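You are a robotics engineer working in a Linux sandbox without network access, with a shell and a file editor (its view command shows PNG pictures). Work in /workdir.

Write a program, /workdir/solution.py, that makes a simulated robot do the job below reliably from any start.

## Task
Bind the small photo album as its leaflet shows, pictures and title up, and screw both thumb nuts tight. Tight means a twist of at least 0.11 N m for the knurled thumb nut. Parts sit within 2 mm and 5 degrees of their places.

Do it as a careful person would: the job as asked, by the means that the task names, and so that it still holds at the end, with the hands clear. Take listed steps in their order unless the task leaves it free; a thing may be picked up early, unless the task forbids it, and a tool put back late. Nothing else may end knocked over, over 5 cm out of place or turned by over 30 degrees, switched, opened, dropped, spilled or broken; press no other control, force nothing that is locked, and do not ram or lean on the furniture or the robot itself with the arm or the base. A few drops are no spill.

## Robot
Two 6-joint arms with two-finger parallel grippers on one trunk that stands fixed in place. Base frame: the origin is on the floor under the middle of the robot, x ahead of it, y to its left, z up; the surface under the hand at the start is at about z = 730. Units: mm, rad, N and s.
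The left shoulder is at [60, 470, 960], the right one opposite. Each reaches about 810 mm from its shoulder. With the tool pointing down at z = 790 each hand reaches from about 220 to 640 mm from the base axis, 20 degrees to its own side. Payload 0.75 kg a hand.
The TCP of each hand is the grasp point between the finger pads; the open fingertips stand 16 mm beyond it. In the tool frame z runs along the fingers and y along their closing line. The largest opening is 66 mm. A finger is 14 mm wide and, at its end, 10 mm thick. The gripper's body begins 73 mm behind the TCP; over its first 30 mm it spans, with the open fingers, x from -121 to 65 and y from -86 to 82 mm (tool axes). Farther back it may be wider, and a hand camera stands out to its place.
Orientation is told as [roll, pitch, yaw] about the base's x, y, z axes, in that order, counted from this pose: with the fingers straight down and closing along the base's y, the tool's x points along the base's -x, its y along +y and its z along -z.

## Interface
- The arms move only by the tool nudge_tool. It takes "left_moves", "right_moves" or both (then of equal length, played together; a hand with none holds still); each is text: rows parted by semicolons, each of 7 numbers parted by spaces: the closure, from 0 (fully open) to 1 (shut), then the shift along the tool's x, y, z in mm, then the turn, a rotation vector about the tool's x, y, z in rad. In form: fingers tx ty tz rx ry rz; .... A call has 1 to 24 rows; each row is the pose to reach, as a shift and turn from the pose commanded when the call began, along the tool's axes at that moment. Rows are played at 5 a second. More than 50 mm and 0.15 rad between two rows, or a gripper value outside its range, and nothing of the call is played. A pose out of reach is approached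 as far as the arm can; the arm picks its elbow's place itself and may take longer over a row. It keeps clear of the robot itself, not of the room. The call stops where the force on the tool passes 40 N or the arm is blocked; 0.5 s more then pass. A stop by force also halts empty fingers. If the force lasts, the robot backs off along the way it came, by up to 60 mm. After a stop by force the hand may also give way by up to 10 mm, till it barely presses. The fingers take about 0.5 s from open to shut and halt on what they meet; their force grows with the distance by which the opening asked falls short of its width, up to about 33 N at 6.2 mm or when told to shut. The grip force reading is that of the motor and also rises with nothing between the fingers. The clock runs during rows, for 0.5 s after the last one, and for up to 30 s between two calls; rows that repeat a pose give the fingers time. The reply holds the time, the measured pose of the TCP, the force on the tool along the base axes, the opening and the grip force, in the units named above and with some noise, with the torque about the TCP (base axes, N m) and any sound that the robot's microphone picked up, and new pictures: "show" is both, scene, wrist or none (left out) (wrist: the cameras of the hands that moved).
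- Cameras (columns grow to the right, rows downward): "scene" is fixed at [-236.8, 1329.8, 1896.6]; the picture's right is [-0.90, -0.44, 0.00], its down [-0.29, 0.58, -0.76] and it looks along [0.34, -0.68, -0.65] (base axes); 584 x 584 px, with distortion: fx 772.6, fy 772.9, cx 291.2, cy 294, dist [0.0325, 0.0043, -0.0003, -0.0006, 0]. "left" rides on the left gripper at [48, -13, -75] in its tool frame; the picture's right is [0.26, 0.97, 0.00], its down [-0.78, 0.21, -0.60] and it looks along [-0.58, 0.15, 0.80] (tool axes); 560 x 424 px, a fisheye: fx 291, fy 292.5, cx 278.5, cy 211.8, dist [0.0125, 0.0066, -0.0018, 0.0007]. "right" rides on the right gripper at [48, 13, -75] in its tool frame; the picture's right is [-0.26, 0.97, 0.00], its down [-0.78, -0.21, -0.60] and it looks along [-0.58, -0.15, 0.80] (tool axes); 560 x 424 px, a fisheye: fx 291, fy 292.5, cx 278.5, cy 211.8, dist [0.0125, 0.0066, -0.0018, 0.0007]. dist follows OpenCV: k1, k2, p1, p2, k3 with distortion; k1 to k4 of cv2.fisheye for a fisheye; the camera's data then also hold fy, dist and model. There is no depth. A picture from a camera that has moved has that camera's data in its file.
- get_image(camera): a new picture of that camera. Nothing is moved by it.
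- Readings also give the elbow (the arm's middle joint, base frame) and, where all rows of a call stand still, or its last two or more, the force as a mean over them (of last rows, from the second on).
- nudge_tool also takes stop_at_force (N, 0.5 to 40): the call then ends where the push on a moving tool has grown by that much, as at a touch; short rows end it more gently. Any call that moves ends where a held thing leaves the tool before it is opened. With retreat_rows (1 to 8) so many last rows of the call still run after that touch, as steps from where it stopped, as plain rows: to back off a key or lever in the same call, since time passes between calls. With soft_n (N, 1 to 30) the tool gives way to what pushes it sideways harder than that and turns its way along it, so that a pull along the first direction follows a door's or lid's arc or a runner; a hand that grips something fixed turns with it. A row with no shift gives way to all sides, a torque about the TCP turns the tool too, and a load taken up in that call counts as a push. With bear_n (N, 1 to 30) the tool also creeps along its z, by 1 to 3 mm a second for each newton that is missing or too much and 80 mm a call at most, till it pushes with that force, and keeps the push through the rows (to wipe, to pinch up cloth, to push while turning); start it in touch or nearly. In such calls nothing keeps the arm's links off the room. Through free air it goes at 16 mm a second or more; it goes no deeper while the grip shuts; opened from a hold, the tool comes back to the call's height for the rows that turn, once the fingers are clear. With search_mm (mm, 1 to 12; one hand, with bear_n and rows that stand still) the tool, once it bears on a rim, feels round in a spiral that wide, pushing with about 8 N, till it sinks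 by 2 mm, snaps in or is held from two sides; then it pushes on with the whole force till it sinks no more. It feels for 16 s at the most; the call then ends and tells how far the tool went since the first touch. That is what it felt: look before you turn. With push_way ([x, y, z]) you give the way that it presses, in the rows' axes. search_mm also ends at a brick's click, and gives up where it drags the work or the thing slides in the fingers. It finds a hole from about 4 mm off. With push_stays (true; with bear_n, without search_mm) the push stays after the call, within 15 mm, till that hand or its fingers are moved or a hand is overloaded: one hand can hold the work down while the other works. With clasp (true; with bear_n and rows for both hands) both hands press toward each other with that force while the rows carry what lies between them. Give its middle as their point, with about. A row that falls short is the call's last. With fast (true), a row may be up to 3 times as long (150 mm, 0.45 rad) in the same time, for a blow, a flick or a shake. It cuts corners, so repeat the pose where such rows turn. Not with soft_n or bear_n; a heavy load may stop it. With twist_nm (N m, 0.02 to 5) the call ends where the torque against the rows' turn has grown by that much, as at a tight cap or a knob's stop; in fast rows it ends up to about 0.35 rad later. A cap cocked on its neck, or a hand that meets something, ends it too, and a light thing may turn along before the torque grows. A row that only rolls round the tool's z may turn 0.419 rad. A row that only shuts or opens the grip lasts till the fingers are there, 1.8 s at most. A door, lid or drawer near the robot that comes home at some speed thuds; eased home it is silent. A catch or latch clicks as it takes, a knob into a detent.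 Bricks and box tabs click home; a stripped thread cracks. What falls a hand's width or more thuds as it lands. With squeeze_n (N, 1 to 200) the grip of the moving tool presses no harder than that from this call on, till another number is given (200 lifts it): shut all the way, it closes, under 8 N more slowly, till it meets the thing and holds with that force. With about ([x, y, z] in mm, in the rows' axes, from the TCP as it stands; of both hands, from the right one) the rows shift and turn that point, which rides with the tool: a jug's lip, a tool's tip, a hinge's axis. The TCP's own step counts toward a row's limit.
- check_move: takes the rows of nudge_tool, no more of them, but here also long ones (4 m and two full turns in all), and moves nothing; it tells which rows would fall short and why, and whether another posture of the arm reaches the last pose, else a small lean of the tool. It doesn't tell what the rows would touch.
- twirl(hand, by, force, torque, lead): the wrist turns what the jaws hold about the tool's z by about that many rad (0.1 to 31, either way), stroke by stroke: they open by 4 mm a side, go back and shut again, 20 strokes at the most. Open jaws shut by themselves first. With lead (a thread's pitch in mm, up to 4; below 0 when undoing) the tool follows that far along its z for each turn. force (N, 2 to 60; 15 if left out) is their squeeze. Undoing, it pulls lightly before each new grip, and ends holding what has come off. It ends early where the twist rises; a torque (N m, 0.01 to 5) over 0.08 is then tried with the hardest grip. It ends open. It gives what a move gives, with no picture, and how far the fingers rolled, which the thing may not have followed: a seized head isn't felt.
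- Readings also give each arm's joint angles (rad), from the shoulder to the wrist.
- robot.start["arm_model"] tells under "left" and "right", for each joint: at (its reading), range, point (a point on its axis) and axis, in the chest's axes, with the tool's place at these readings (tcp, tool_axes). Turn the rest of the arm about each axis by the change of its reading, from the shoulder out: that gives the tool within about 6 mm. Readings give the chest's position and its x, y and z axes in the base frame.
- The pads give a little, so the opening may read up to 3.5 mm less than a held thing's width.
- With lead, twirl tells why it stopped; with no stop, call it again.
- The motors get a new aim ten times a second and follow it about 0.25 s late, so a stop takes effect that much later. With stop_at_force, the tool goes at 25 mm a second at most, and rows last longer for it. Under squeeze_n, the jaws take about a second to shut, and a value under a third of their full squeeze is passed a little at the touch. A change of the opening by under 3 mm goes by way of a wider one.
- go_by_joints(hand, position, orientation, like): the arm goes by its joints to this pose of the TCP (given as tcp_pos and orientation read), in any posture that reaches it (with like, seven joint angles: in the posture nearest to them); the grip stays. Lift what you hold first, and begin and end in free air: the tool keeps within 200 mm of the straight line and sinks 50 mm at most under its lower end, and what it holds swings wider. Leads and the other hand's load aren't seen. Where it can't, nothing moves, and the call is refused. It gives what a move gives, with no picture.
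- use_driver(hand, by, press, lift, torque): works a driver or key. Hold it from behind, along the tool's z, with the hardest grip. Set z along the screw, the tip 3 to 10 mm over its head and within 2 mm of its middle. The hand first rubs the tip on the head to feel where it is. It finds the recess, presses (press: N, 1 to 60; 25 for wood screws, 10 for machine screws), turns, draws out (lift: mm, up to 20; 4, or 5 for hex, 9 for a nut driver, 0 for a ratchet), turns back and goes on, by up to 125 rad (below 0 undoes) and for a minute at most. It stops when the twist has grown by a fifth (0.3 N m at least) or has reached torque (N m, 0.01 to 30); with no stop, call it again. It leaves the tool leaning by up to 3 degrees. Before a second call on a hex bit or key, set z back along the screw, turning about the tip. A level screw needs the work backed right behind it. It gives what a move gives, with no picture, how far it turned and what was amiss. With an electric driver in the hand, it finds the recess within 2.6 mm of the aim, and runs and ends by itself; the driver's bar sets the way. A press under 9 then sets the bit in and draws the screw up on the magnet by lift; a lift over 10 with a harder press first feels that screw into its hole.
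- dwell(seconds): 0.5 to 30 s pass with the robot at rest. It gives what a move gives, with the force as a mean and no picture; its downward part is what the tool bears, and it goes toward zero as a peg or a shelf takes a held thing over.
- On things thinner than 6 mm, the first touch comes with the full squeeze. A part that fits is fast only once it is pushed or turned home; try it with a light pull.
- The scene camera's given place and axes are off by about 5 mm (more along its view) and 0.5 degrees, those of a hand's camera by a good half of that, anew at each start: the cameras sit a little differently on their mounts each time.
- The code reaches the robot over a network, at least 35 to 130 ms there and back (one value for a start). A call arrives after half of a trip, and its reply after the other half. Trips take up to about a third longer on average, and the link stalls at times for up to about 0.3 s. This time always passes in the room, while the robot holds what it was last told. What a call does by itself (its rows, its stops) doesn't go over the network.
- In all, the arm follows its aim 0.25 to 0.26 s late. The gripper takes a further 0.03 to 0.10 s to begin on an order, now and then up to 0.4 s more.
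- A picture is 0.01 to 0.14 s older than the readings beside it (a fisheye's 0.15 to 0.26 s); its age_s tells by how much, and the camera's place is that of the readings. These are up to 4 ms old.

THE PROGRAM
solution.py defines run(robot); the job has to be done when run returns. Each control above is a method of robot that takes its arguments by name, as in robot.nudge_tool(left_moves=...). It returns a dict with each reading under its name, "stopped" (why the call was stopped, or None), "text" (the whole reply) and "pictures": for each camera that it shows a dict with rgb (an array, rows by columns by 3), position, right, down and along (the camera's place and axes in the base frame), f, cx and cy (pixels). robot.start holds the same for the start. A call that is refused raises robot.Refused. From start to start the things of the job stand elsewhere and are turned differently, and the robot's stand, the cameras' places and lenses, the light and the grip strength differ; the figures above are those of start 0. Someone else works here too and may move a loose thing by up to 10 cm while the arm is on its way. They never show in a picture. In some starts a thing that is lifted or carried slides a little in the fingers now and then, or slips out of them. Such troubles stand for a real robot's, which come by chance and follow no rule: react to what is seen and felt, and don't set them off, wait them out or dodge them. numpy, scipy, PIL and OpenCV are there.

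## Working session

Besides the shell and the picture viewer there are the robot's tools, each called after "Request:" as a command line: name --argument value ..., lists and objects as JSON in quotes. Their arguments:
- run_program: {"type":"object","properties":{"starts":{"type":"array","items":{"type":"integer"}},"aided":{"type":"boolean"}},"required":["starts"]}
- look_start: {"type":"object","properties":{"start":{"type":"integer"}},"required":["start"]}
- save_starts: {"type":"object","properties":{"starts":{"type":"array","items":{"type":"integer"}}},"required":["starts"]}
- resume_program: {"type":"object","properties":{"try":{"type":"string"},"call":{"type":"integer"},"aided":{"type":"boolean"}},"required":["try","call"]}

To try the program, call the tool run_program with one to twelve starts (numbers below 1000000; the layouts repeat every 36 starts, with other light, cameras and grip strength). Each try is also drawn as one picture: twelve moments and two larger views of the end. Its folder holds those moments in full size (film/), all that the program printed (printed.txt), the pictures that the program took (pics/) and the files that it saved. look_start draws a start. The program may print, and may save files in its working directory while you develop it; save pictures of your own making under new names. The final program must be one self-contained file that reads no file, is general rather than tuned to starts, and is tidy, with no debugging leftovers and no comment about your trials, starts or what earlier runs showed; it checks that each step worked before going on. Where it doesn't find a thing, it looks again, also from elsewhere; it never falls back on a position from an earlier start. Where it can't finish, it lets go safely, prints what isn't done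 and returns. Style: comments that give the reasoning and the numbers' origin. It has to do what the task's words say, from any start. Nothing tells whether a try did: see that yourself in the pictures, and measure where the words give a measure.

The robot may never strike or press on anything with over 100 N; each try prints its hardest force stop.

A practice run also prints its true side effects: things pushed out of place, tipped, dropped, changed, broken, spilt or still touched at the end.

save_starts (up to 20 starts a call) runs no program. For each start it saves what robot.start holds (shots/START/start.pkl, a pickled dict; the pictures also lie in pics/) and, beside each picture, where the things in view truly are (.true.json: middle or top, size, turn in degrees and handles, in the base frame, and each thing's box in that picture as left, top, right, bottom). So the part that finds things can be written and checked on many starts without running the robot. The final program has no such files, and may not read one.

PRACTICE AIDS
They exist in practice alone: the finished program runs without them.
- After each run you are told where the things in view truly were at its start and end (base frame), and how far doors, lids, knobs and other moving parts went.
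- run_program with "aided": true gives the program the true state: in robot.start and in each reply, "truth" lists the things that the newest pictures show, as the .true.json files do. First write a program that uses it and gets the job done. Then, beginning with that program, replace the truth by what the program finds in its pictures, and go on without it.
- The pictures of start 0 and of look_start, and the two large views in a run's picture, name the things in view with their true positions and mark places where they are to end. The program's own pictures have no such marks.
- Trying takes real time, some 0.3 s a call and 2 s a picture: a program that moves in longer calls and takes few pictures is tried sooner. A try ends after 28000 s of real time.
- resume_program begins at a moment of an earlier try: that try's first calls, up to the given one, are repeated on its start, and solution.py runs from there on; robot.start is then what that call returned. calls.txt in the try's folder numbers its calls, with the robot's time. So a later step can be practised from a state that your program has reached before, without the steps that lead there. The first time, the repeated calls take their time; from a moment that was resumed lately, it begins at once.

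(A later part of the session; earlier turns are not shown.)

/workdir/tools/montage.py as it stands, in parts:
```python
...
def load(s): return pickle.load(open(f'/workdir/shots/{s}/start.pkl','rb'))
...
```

View /workdir/view/scene0.png

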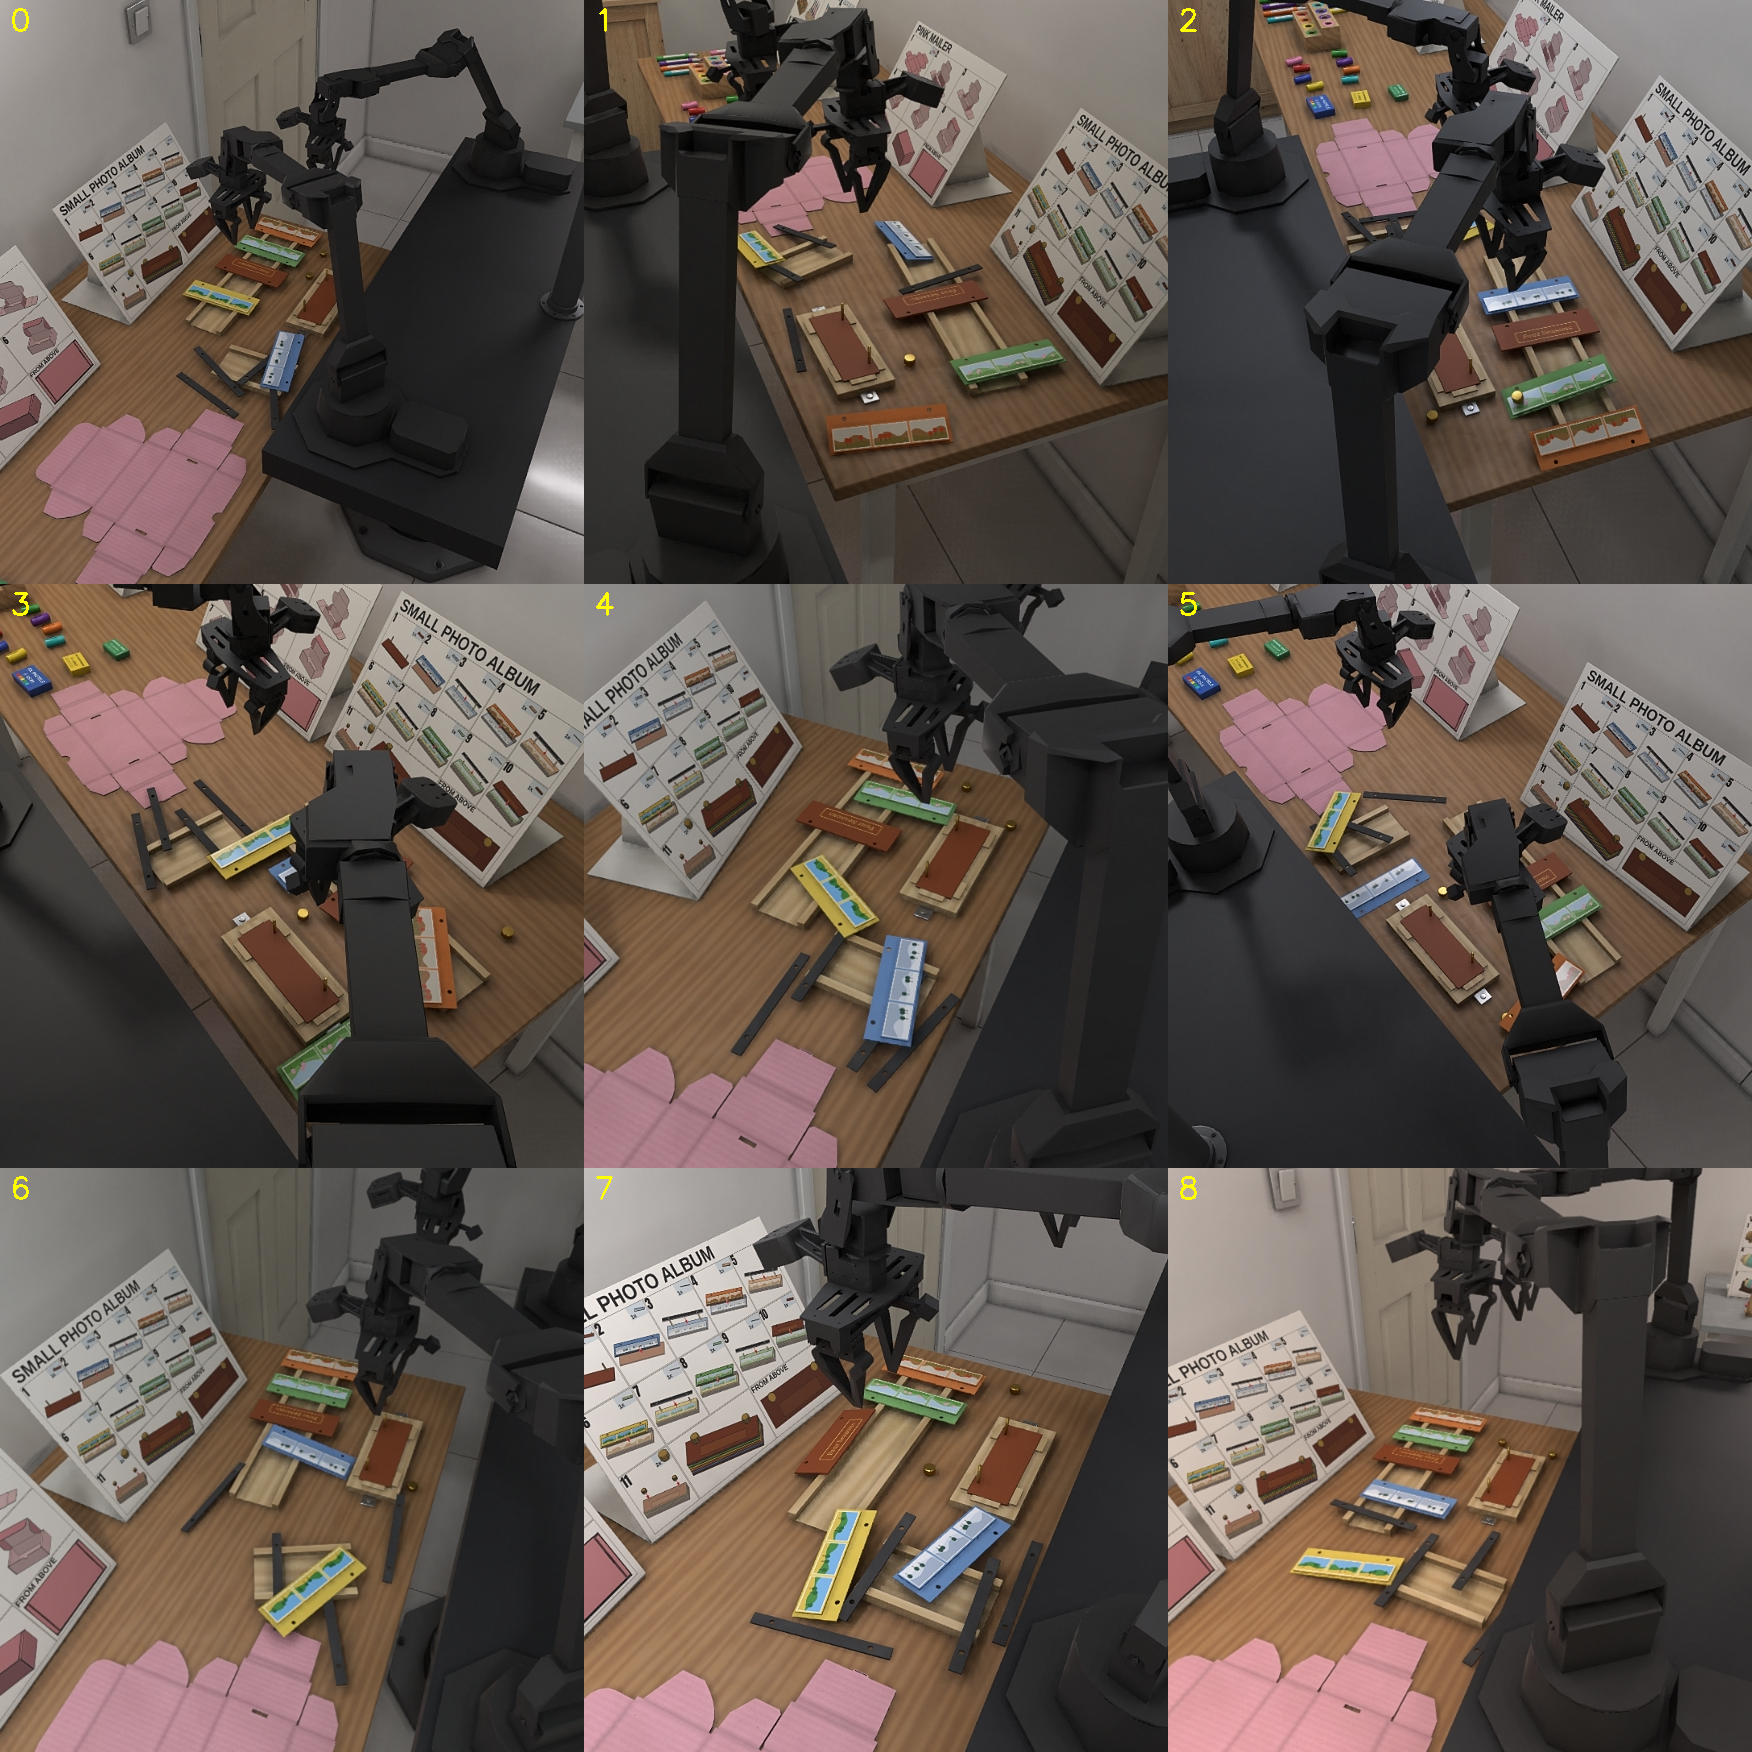

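View /workdir/view/scene1.png

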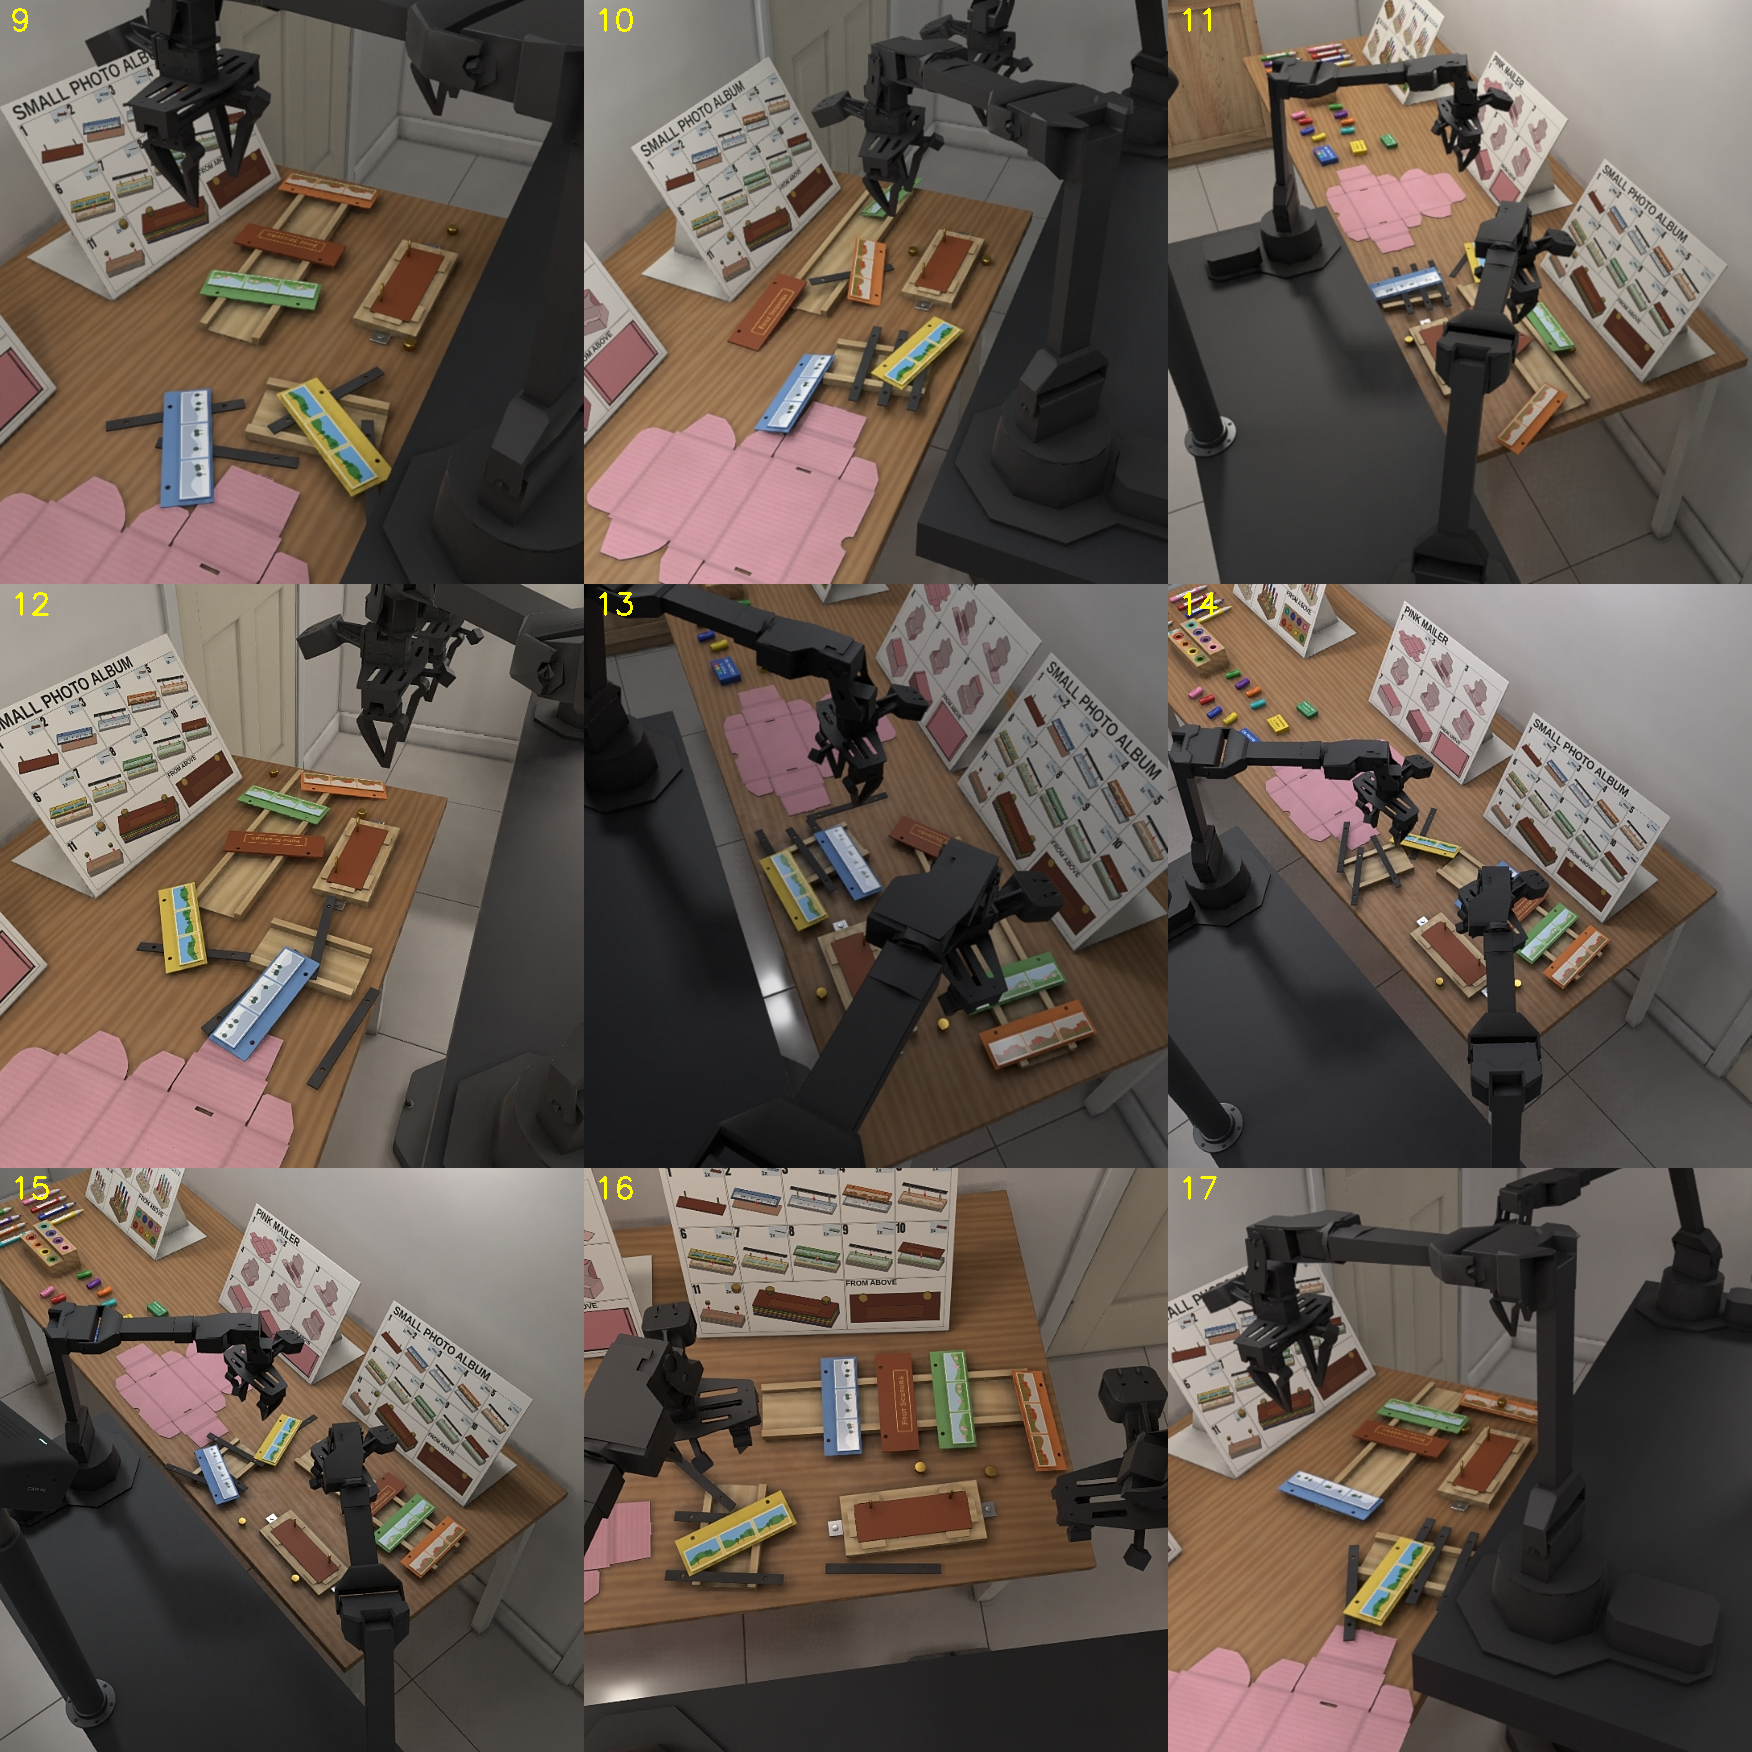

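View /workdir/view/scene2.png

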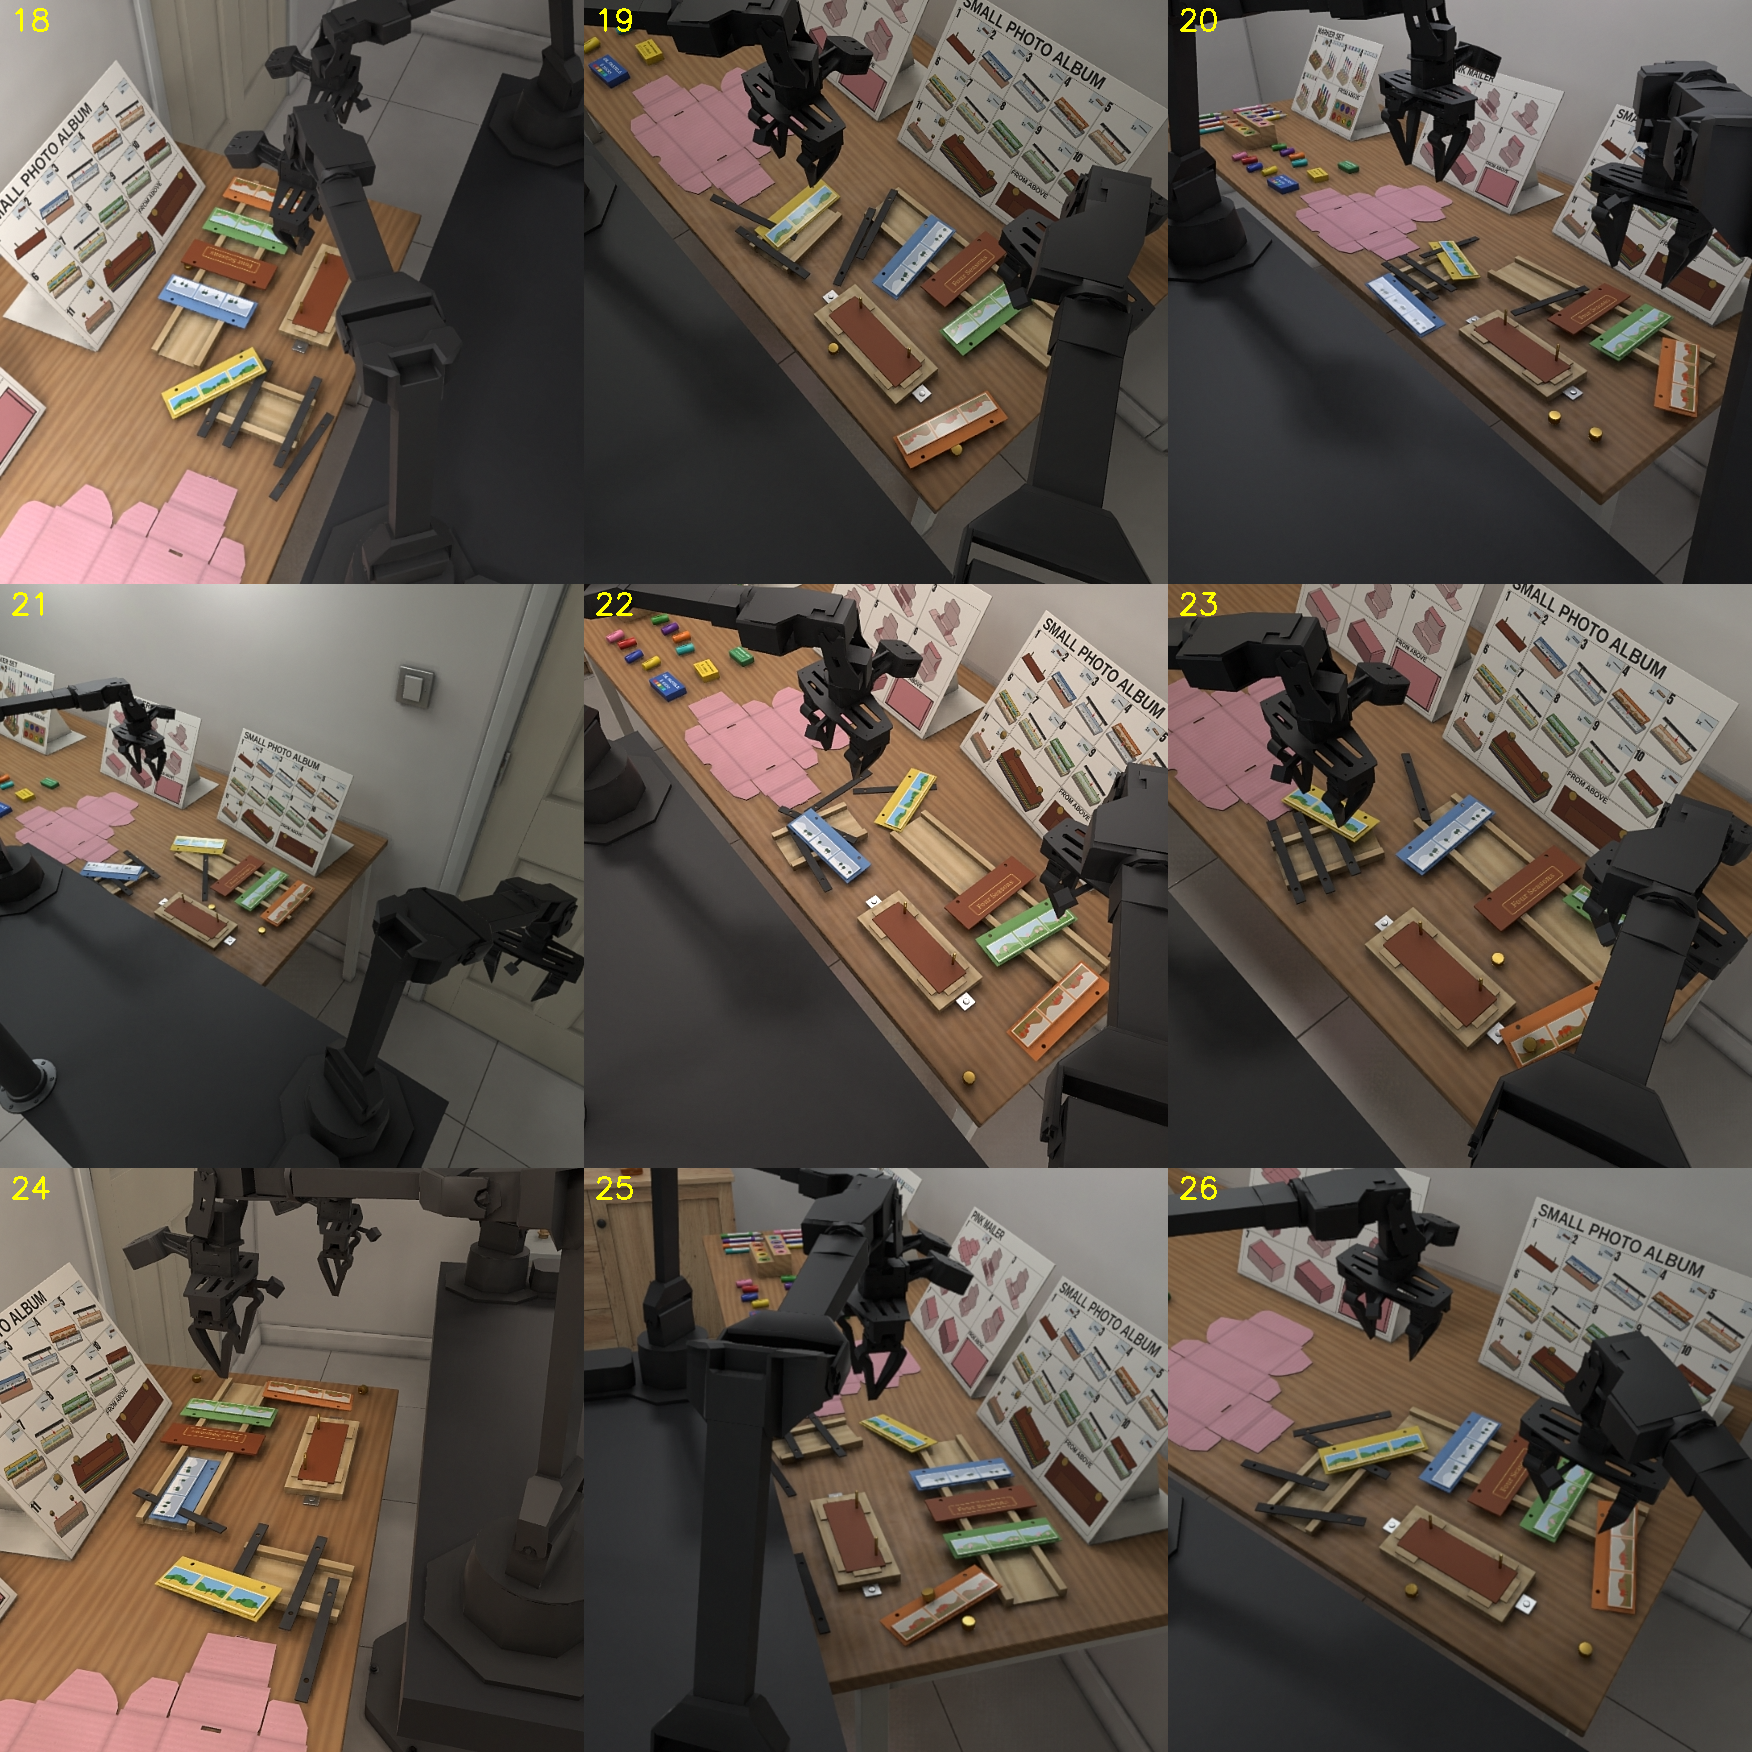

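View /workdir/view/scene3.png

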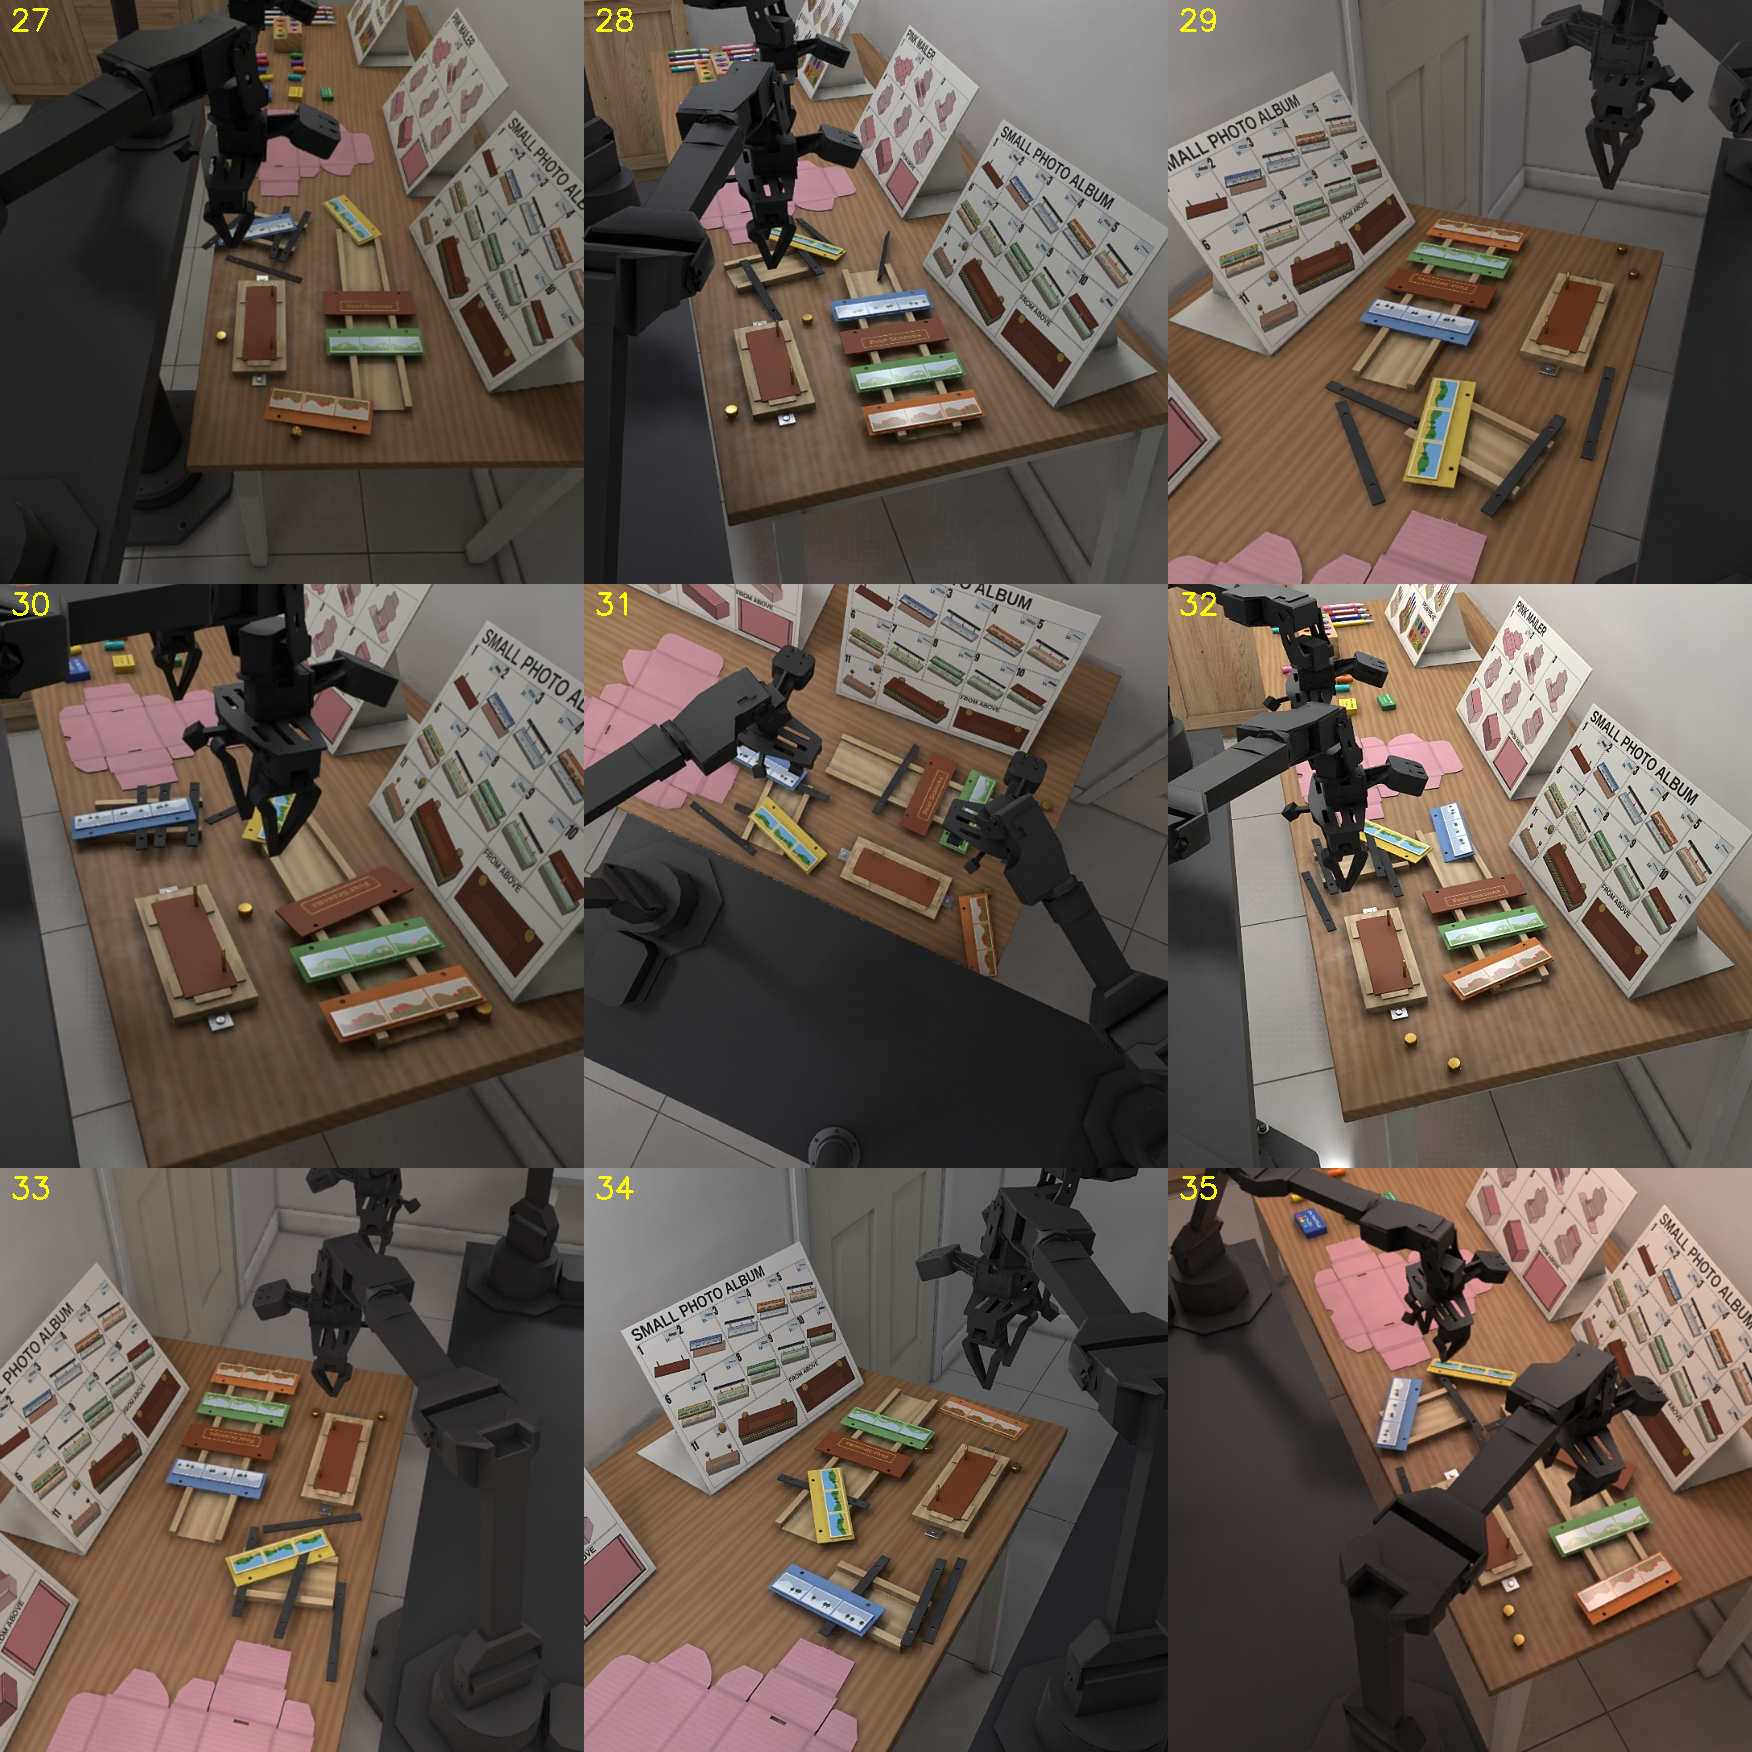

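```bash
cd /workdir; python3 - <<'E'
import json,pickle,numpy as np
from collections import defaultdict
R=defaultdict(list)
for s in range(36):
    T={}
    for c in ['scene','left','right']:
        for x in json.load(open(f'/workdir/shots/{s}/pics/000_{c}.true.json'))['things']:
            T[(x['name'],tuple(x['centre']))]=x
    for (n,c),x in T.items():
        if 'yaw' in x: R[n].append((s,*c,x['yaw'],x['tilt']))
for n,v in R.items():
    v=np.array(v); print(n,len(v),'min',v.min(0)[1:],'max',v.max(0)[1:])
print([tuple(int(a) for a in x) for x in R['album back cover']])
for n in R:
    if 'page' in n and 'rest' not in n or 'front' in n or n=='album spacer' or 'nut' in n:
        print(n,[tuple(int(a) for a in x) for x in R[n] if x[5]>=12])
print(sorted(int(x[1]) for x in R['album spacer']))
print(sorted(int(x[2]) for x in R['album spacer']))
print(sorted((int(x[1]),int(x[2])) for x in R['knurled thumb nut']))
E
```

```text
blue album page 36 min [ 277.   29.  732. -123.    0.] max [580. 445. 751. 179.  21.]
album spacer 144 min [ 197.  -63.  731. -179.    0.] max [595. 476. 759. 176. 180.]
orange album page 36 min [ 245. -351.  732. -178.    0.] max [589.  73. 748. 177.  23.]
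yellow album page 36 min [ 271.  155.  736. -180.    0.] max [583. 452. 751. 159.  23.]
green album page 36 min [ 321. -237.  737.   -7.    0.] max [625. 159. 754. 178.  21.]
album front cover 36 min [ 411. -105.  743. -167.    0.] max [578. 240. 748. 179.  18.]
knurled thumb nut 72 min [ 211. -358.  737. -170.    0.] max [665. 203. 750. 175.  87.]
album back cover 36 min [ 285. -150.  762.  -90.    0.] max [385. 100. 762. -90.   0.]
spacer rest 36 min [281. 102. 738. -21.   0.] max [406. 392. 738.  25.   0.]
page rest 33 min [ 450. -148.  738.  -96.    0.] max [578. 119. 738. -83.   0.]
album leaflet 2 min [735.  50. 863. -90.   0.] max [749. 147. 863. -90.   0.]
[(0, 285, 100, 762, -90, 0), (1, 335, -50, 762, -90, 0), (2, 285, 0, 762, -90, 0), (3, 335, 0, 762, -90, 0), (4, 335, 0, 762, -90, 0), (5, 285, 100, 762, -90, 0), (6, 335, 0, 762, -90, 0), (7, 285, 100, 762, -90, 0), (8, 285, 0, 762, -90, 0), (9, 285, 50, 762, -90, 0), (10, 335, 0, 762, -90, 0), (11, 285, 100, 762, -90, 0), (12, 385, 0, 762, -90, 0), (13, 335, -50, 762, -90, 0), (14, 385, 50, 762, -90, 0), (15, 335, 50, 762, -90, 0), (16, 385, 100, 762, -90, 0), (17, 285, 100, 762, -90, 0), (18, 335, 0, 762, -90, 0), (19, 335, -50, 762, -90, 0), (20, 385, 0, 762, -90, 0), (21, 285, 100, 762, -90, 0), (22, 335, -50, 762, -90, 0), (23, 385, -100, 762, -90, 0), (24, 335, 100, 762, -90, 0), (25, 285, 50, 762, -90, 0), (26, 335, 100, 762, -90, 0), (27, 335, -50, 762, -90, 0), (28, 285, 100, 762, -90, 0), (29, 335, -50, 762, -90, 0), (30, 335, -50, 762, -90, 0), (31, 285, 100, 762, -90, 0), (32, 385, -50, 762, -90, 0), (33, 335, 0, 762, -90, 0), (34, 385, 50, 762, -90, 0), (35, 335, -150, 762, -90, 0)]
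blue album page [(1, 557, 222, 742, 90, 12), (10, 443, 388, 741, -89, 16), (31, 392, 445, 746, -95, 21), (32, 575, 245, 746, 85, 12)]
album spacer [(3, 444, 340, 731, 92, 180), (6, 588, 208, 740, -101, 18), (10, 476, 97, 747, 53, 15), (19, 325, 278, 759, -62, 16), (25, 200, 275, 731, -79, 180), (28, 442, 470, 736, 106, 16), (28, 544, 355, 741, -112, 60)]
orange album page [(1, 332, -247, 744, -13, 23), (2, 426, -235, 745, 177, 23), (10, 458, 73, 746, 108, 15), (16, 516, -119, 746, -178, 22), (19, 329, -236, 740, 166, 14)]
yellow album page [(7, 415, 371, 747, 101, 14), (14, 524, 334, 748, 121, 23), (18, 438, 244, 748, -131, 12), (19, 399, 243, 745, 8, 14), (21, 506, 297, 747, 111, 13), (28, 400, 432, 751, 143, 16), (35, 466, 167, 743, 143, 22)]
green album page [(2, 420, -136, 754, -7, 15), (10, 511, -185, 744, 82, 14), (23, 625, -225, 747, 96, 21)]
album front cover [(7, 533, 159, 743, -87, 18)]
knurled thumb nut [(2, 356, -131, 747, -54, 15), (24, 299, -127, 738, -31, 87), (25, 354, -109, 747, 78, 18), (27, 395, -264, 738, -15, 87)]
[197, 200, 200, 202, 209, 216, 220, 231, 233, 237, 239, 246, 247, 252, 255, 256, 257, 260, 261, 263, 264, 265, 268, 270, 271, 273, 274, 276, 277, 278, 280, 281, 282, 284, 294, 296, 296, 297, 299, 299, 301, 303, 304, 305, 309, 310, 311, 311, 311, 314, 314, 315, 316, 318, 319, 324, 325, 327, 328, 329, 330, 335, 336, 336, 336, 340, 343, 344, 347, 347, 350, 352, 356, 357, 359, 364, 365, 366, 367, 370, 371, 371, 372, 373, 378, 380, 381, 382, 384, 384, 385, 386, 394, 398, 398, 401, 404, 404, 407, 411, 414, 415, 415, 416, 417, 419, 421, 427, 427, 430, 432, 433, 436, 439, 442, 442, 442, 444, 448, 457, 463, 463, 470, 472, 476, 479, 492, 495, 503, 506, 511, 514, 520, 521, 523, 531, 535, 543, 544, 548, 561, 584, 588, 595]
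[-63, -54, -43, 12, 31, 60, 62, 97, 99, 105, 116, 119, 124, 127, 149, 153, 163, 172, 178, 179, 183, 184, 185, 186, 186, 195, 197, 199, 200, 201, 201, 202, 208, 211, 211, 215, 217, 217, 220, 223, 226, 230, 232, 236, 244, 245, 253, 255, 255, 255, 255, 255, 258, 264, 275, 277, 278, 281, 281, 282, 283, 284, 286, 288, 291, 293, 297, 298, 301, 301, 302, 303, 305, 306, 309, 311, 313, 314, 317, 321, 321, 323, 323, 324, 325, 325, 327, 328, 339, 339, 340, 340, 340, 343, 345, 346, 348, 349, 354, 355, 358, 360, 362, 363, 363, 366, 367, 368, 368, 369, 369, 372, 374, 374, 375, 375, 376, 378, 382, 383, 386, 386, 390, 392, 395, 396, 398, 403, 404, 405, 411, 415, 415, 419, 420, 428, 429, 458, 459, 465, 467, 467, 470, 476]
[(211, 18), (225, -114), (229, 175), (231, -129), (243, 167), (257, -255), (262, 125), (264, -42), (265, -78), (267, -206), (269, -125), (269, -46), (271, 61), (275, 200), (276, -127), (276, -15), (277, 9), (284, -124), (289, -73), (299, -277), (299, -127), (303, -358), (310, -309), (312, -266), (316, 18), (317, -136), (319, -113), (323, -136), (324, -42), (330, -90), (333, -96), (335, -234), (336, -81), (340, 94), (344, -193), (344, -139), (352, -66), (354, -109), (355, 30), (356, -131), (358, 192), (361, -63), (363, 203), (366, 9), (381, -139), (382, 154), (389, -189), (390, -224), (392, -166), (395, -264), (398, -259), (401, -106), (406, -25), (413, -6), (414, 66), (419, -134), (421, -160), (422, -115), (437, -281), (442, -30), (444, -94), (461, -140), (462, 76), (484, -20), (544, 11), (551, -120), (592, 34), (599, -250), (630, -210), (631, -107), (641, -145), (665, -230)]
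```

```bash
cd /workdir; mkdir -p exp; cat > exp/base.py <<'E'
import numpy as np, pickle, cv2
from scipy.spatial.transform import Rotation as Rot
R0=np.diag([-1.,1,-1])
def rpy2R(o): return Rot.from_euler('xyz',o).as_matrix()@R0
def R2rpy(R): return Rot.from_matrix(R@R0).as_euler('xyz')
LOG=[]
class Arm:
    def __init__(s,robot,h):
        s.r=robot;s.h=h;s.rep=robot.start
        s.cp,s.cR=s.meas();s.g=0.
    def meas(s): return np.array(s.rep[s.h+'_tcp_pos'],float),rpy2R(s.rep[s.h+'_orientation'])
    def go(s,p=None,R=None,g=None,step=30,hold=0,show=None,tag='',**k):
        p=s.cp if p is None else np.array(p,float);R=s.cR if R is None else R
        if g is not None:s.g=g
        while True:
            d=s.cR.T@(p-s.cp);w=Rot.from_matrix(s.cR.T@R).as_rotvec()
            n=int(max(1,np.ceil(np.linalg.norm(d)/step),np.ceil(np.linalg.norm(w)/.13)))
            m=min(n,24-hold)
            fr=[(i+1)/n for i in range(m)]+[m/n]*hold
            rows=';'.join(' '.join('%.4f'%v for v in [s.g,*(d*f),*(w*f)]) for f in fr)
            kw=dict(k)
            if show and m==n: kw['show']=show
            s.rep=s.r.nudge_tool(**{s.h+'_moves':rows},**kw)
            s.cp=s.cp+s.cR@(d*m/n);s.cR=s.cR@Rot.from_rotvec(w*m/n).as_matrix()
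            s.log(tag)
            if m==n or s.rep['stopped']:return s.rep
    def log(s,tag):
        p,R=s.meas()
        LOG.append(dict(tag=tag,h=s.h,cp=s.cp.copy(),cR=s.cR.copy(),rep=dict(s.rep)))
        print(tag,s.h,'t',s.rep['time'],'cmd',s.cp.round(1),'err',(p-s.cp).round(1),'rot',np.degrees(Rot.from_matrix(R@s.cR.T).as_rotvec()).round(2),'F',s.rep[s.h+'_wrist_force'],'w',s.rep[s.h+'_gripper_width'],s.rep[s.h+'_gripper_force'],s.rep['stopped'])
    def pic(s,tag='',cam=None):
        r=s.r.get_image(camera=cam or s.h)
        LOG.append(dict(tag=tag,h=s.h,cp=s.cp.copy(),cR=s.cR.copy(),rep=dict(r)))
        return r
def save(): pickle.dump(LOG,open('log.pkl','wb'))
E
cat exp/base.py > solution.py; cat >> solution.py <<'E'
def run(robot):
    L=Arm(robot,'left');Rr=Arm(robot,'right')
    print(robot.start.keys())
    Rr.go([350,-300,1000],tag='park')
    print(Rr.rep['text'])
    L.go([520,147,930],rpy2R([0,-0.5,0]),hold=2,tag='leaflet');r=L.pic('leaflet')
    print(r.keys(),r['text'],r['pictures']['left'].keys())
    L.go([300,100,900],rpy2R([0,0,0]),hold=2,tag='jig0');L.pic('jig0')
    L.go([300,100,830],rpy2R([0,0,0]),hold=2,tag='jig1');L.pic('jig1')
    L.go([290,90,830],rpy2R([0,0,-1.57]),hold=2,tag='jig2');L.pic('jig2')
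    for i in range(8):
        L.go(L.cp+[0.5,0,0],tag='dx')
    for i in range(12):
        L.go(L.cp+[-0.5,0,0],tag='-dx')
    for i in range(8):
        L.go(L.cp+[0,0.5,0],tag='dy')
    for i in range(12):
        L.go(L.cp+[0,-0.5,0],tag='-dy')
    for i in range(8):
        L.go(L.cp+[0,0,0.5],tag='dz')
    for i in range(12):
        L.go(L.cp+[0,0,-0.5],tag='-dz')
    L.go([480,200,830],rpy2R([0,0,0]),hold=2,tag='yellow');L.pic('yellow')
    L.go([480,200,790],rpy2R([0,0,0]),hold=2,tag='yellow');L.pic('yellow2')
    L.go(g=1,hold=5);L.pic('shut')
    L.go([480,200,830],g=0)
    L.go([355,30,820],rpy2R([0,0,0]),hold=2,tag='nut');L.pic('nut')
    L.go([355,370,850],rpy2R([0,0,0]),hold=2,tag='sp');L.pic('sp')
    save()
E
```

```text
(no output)
```

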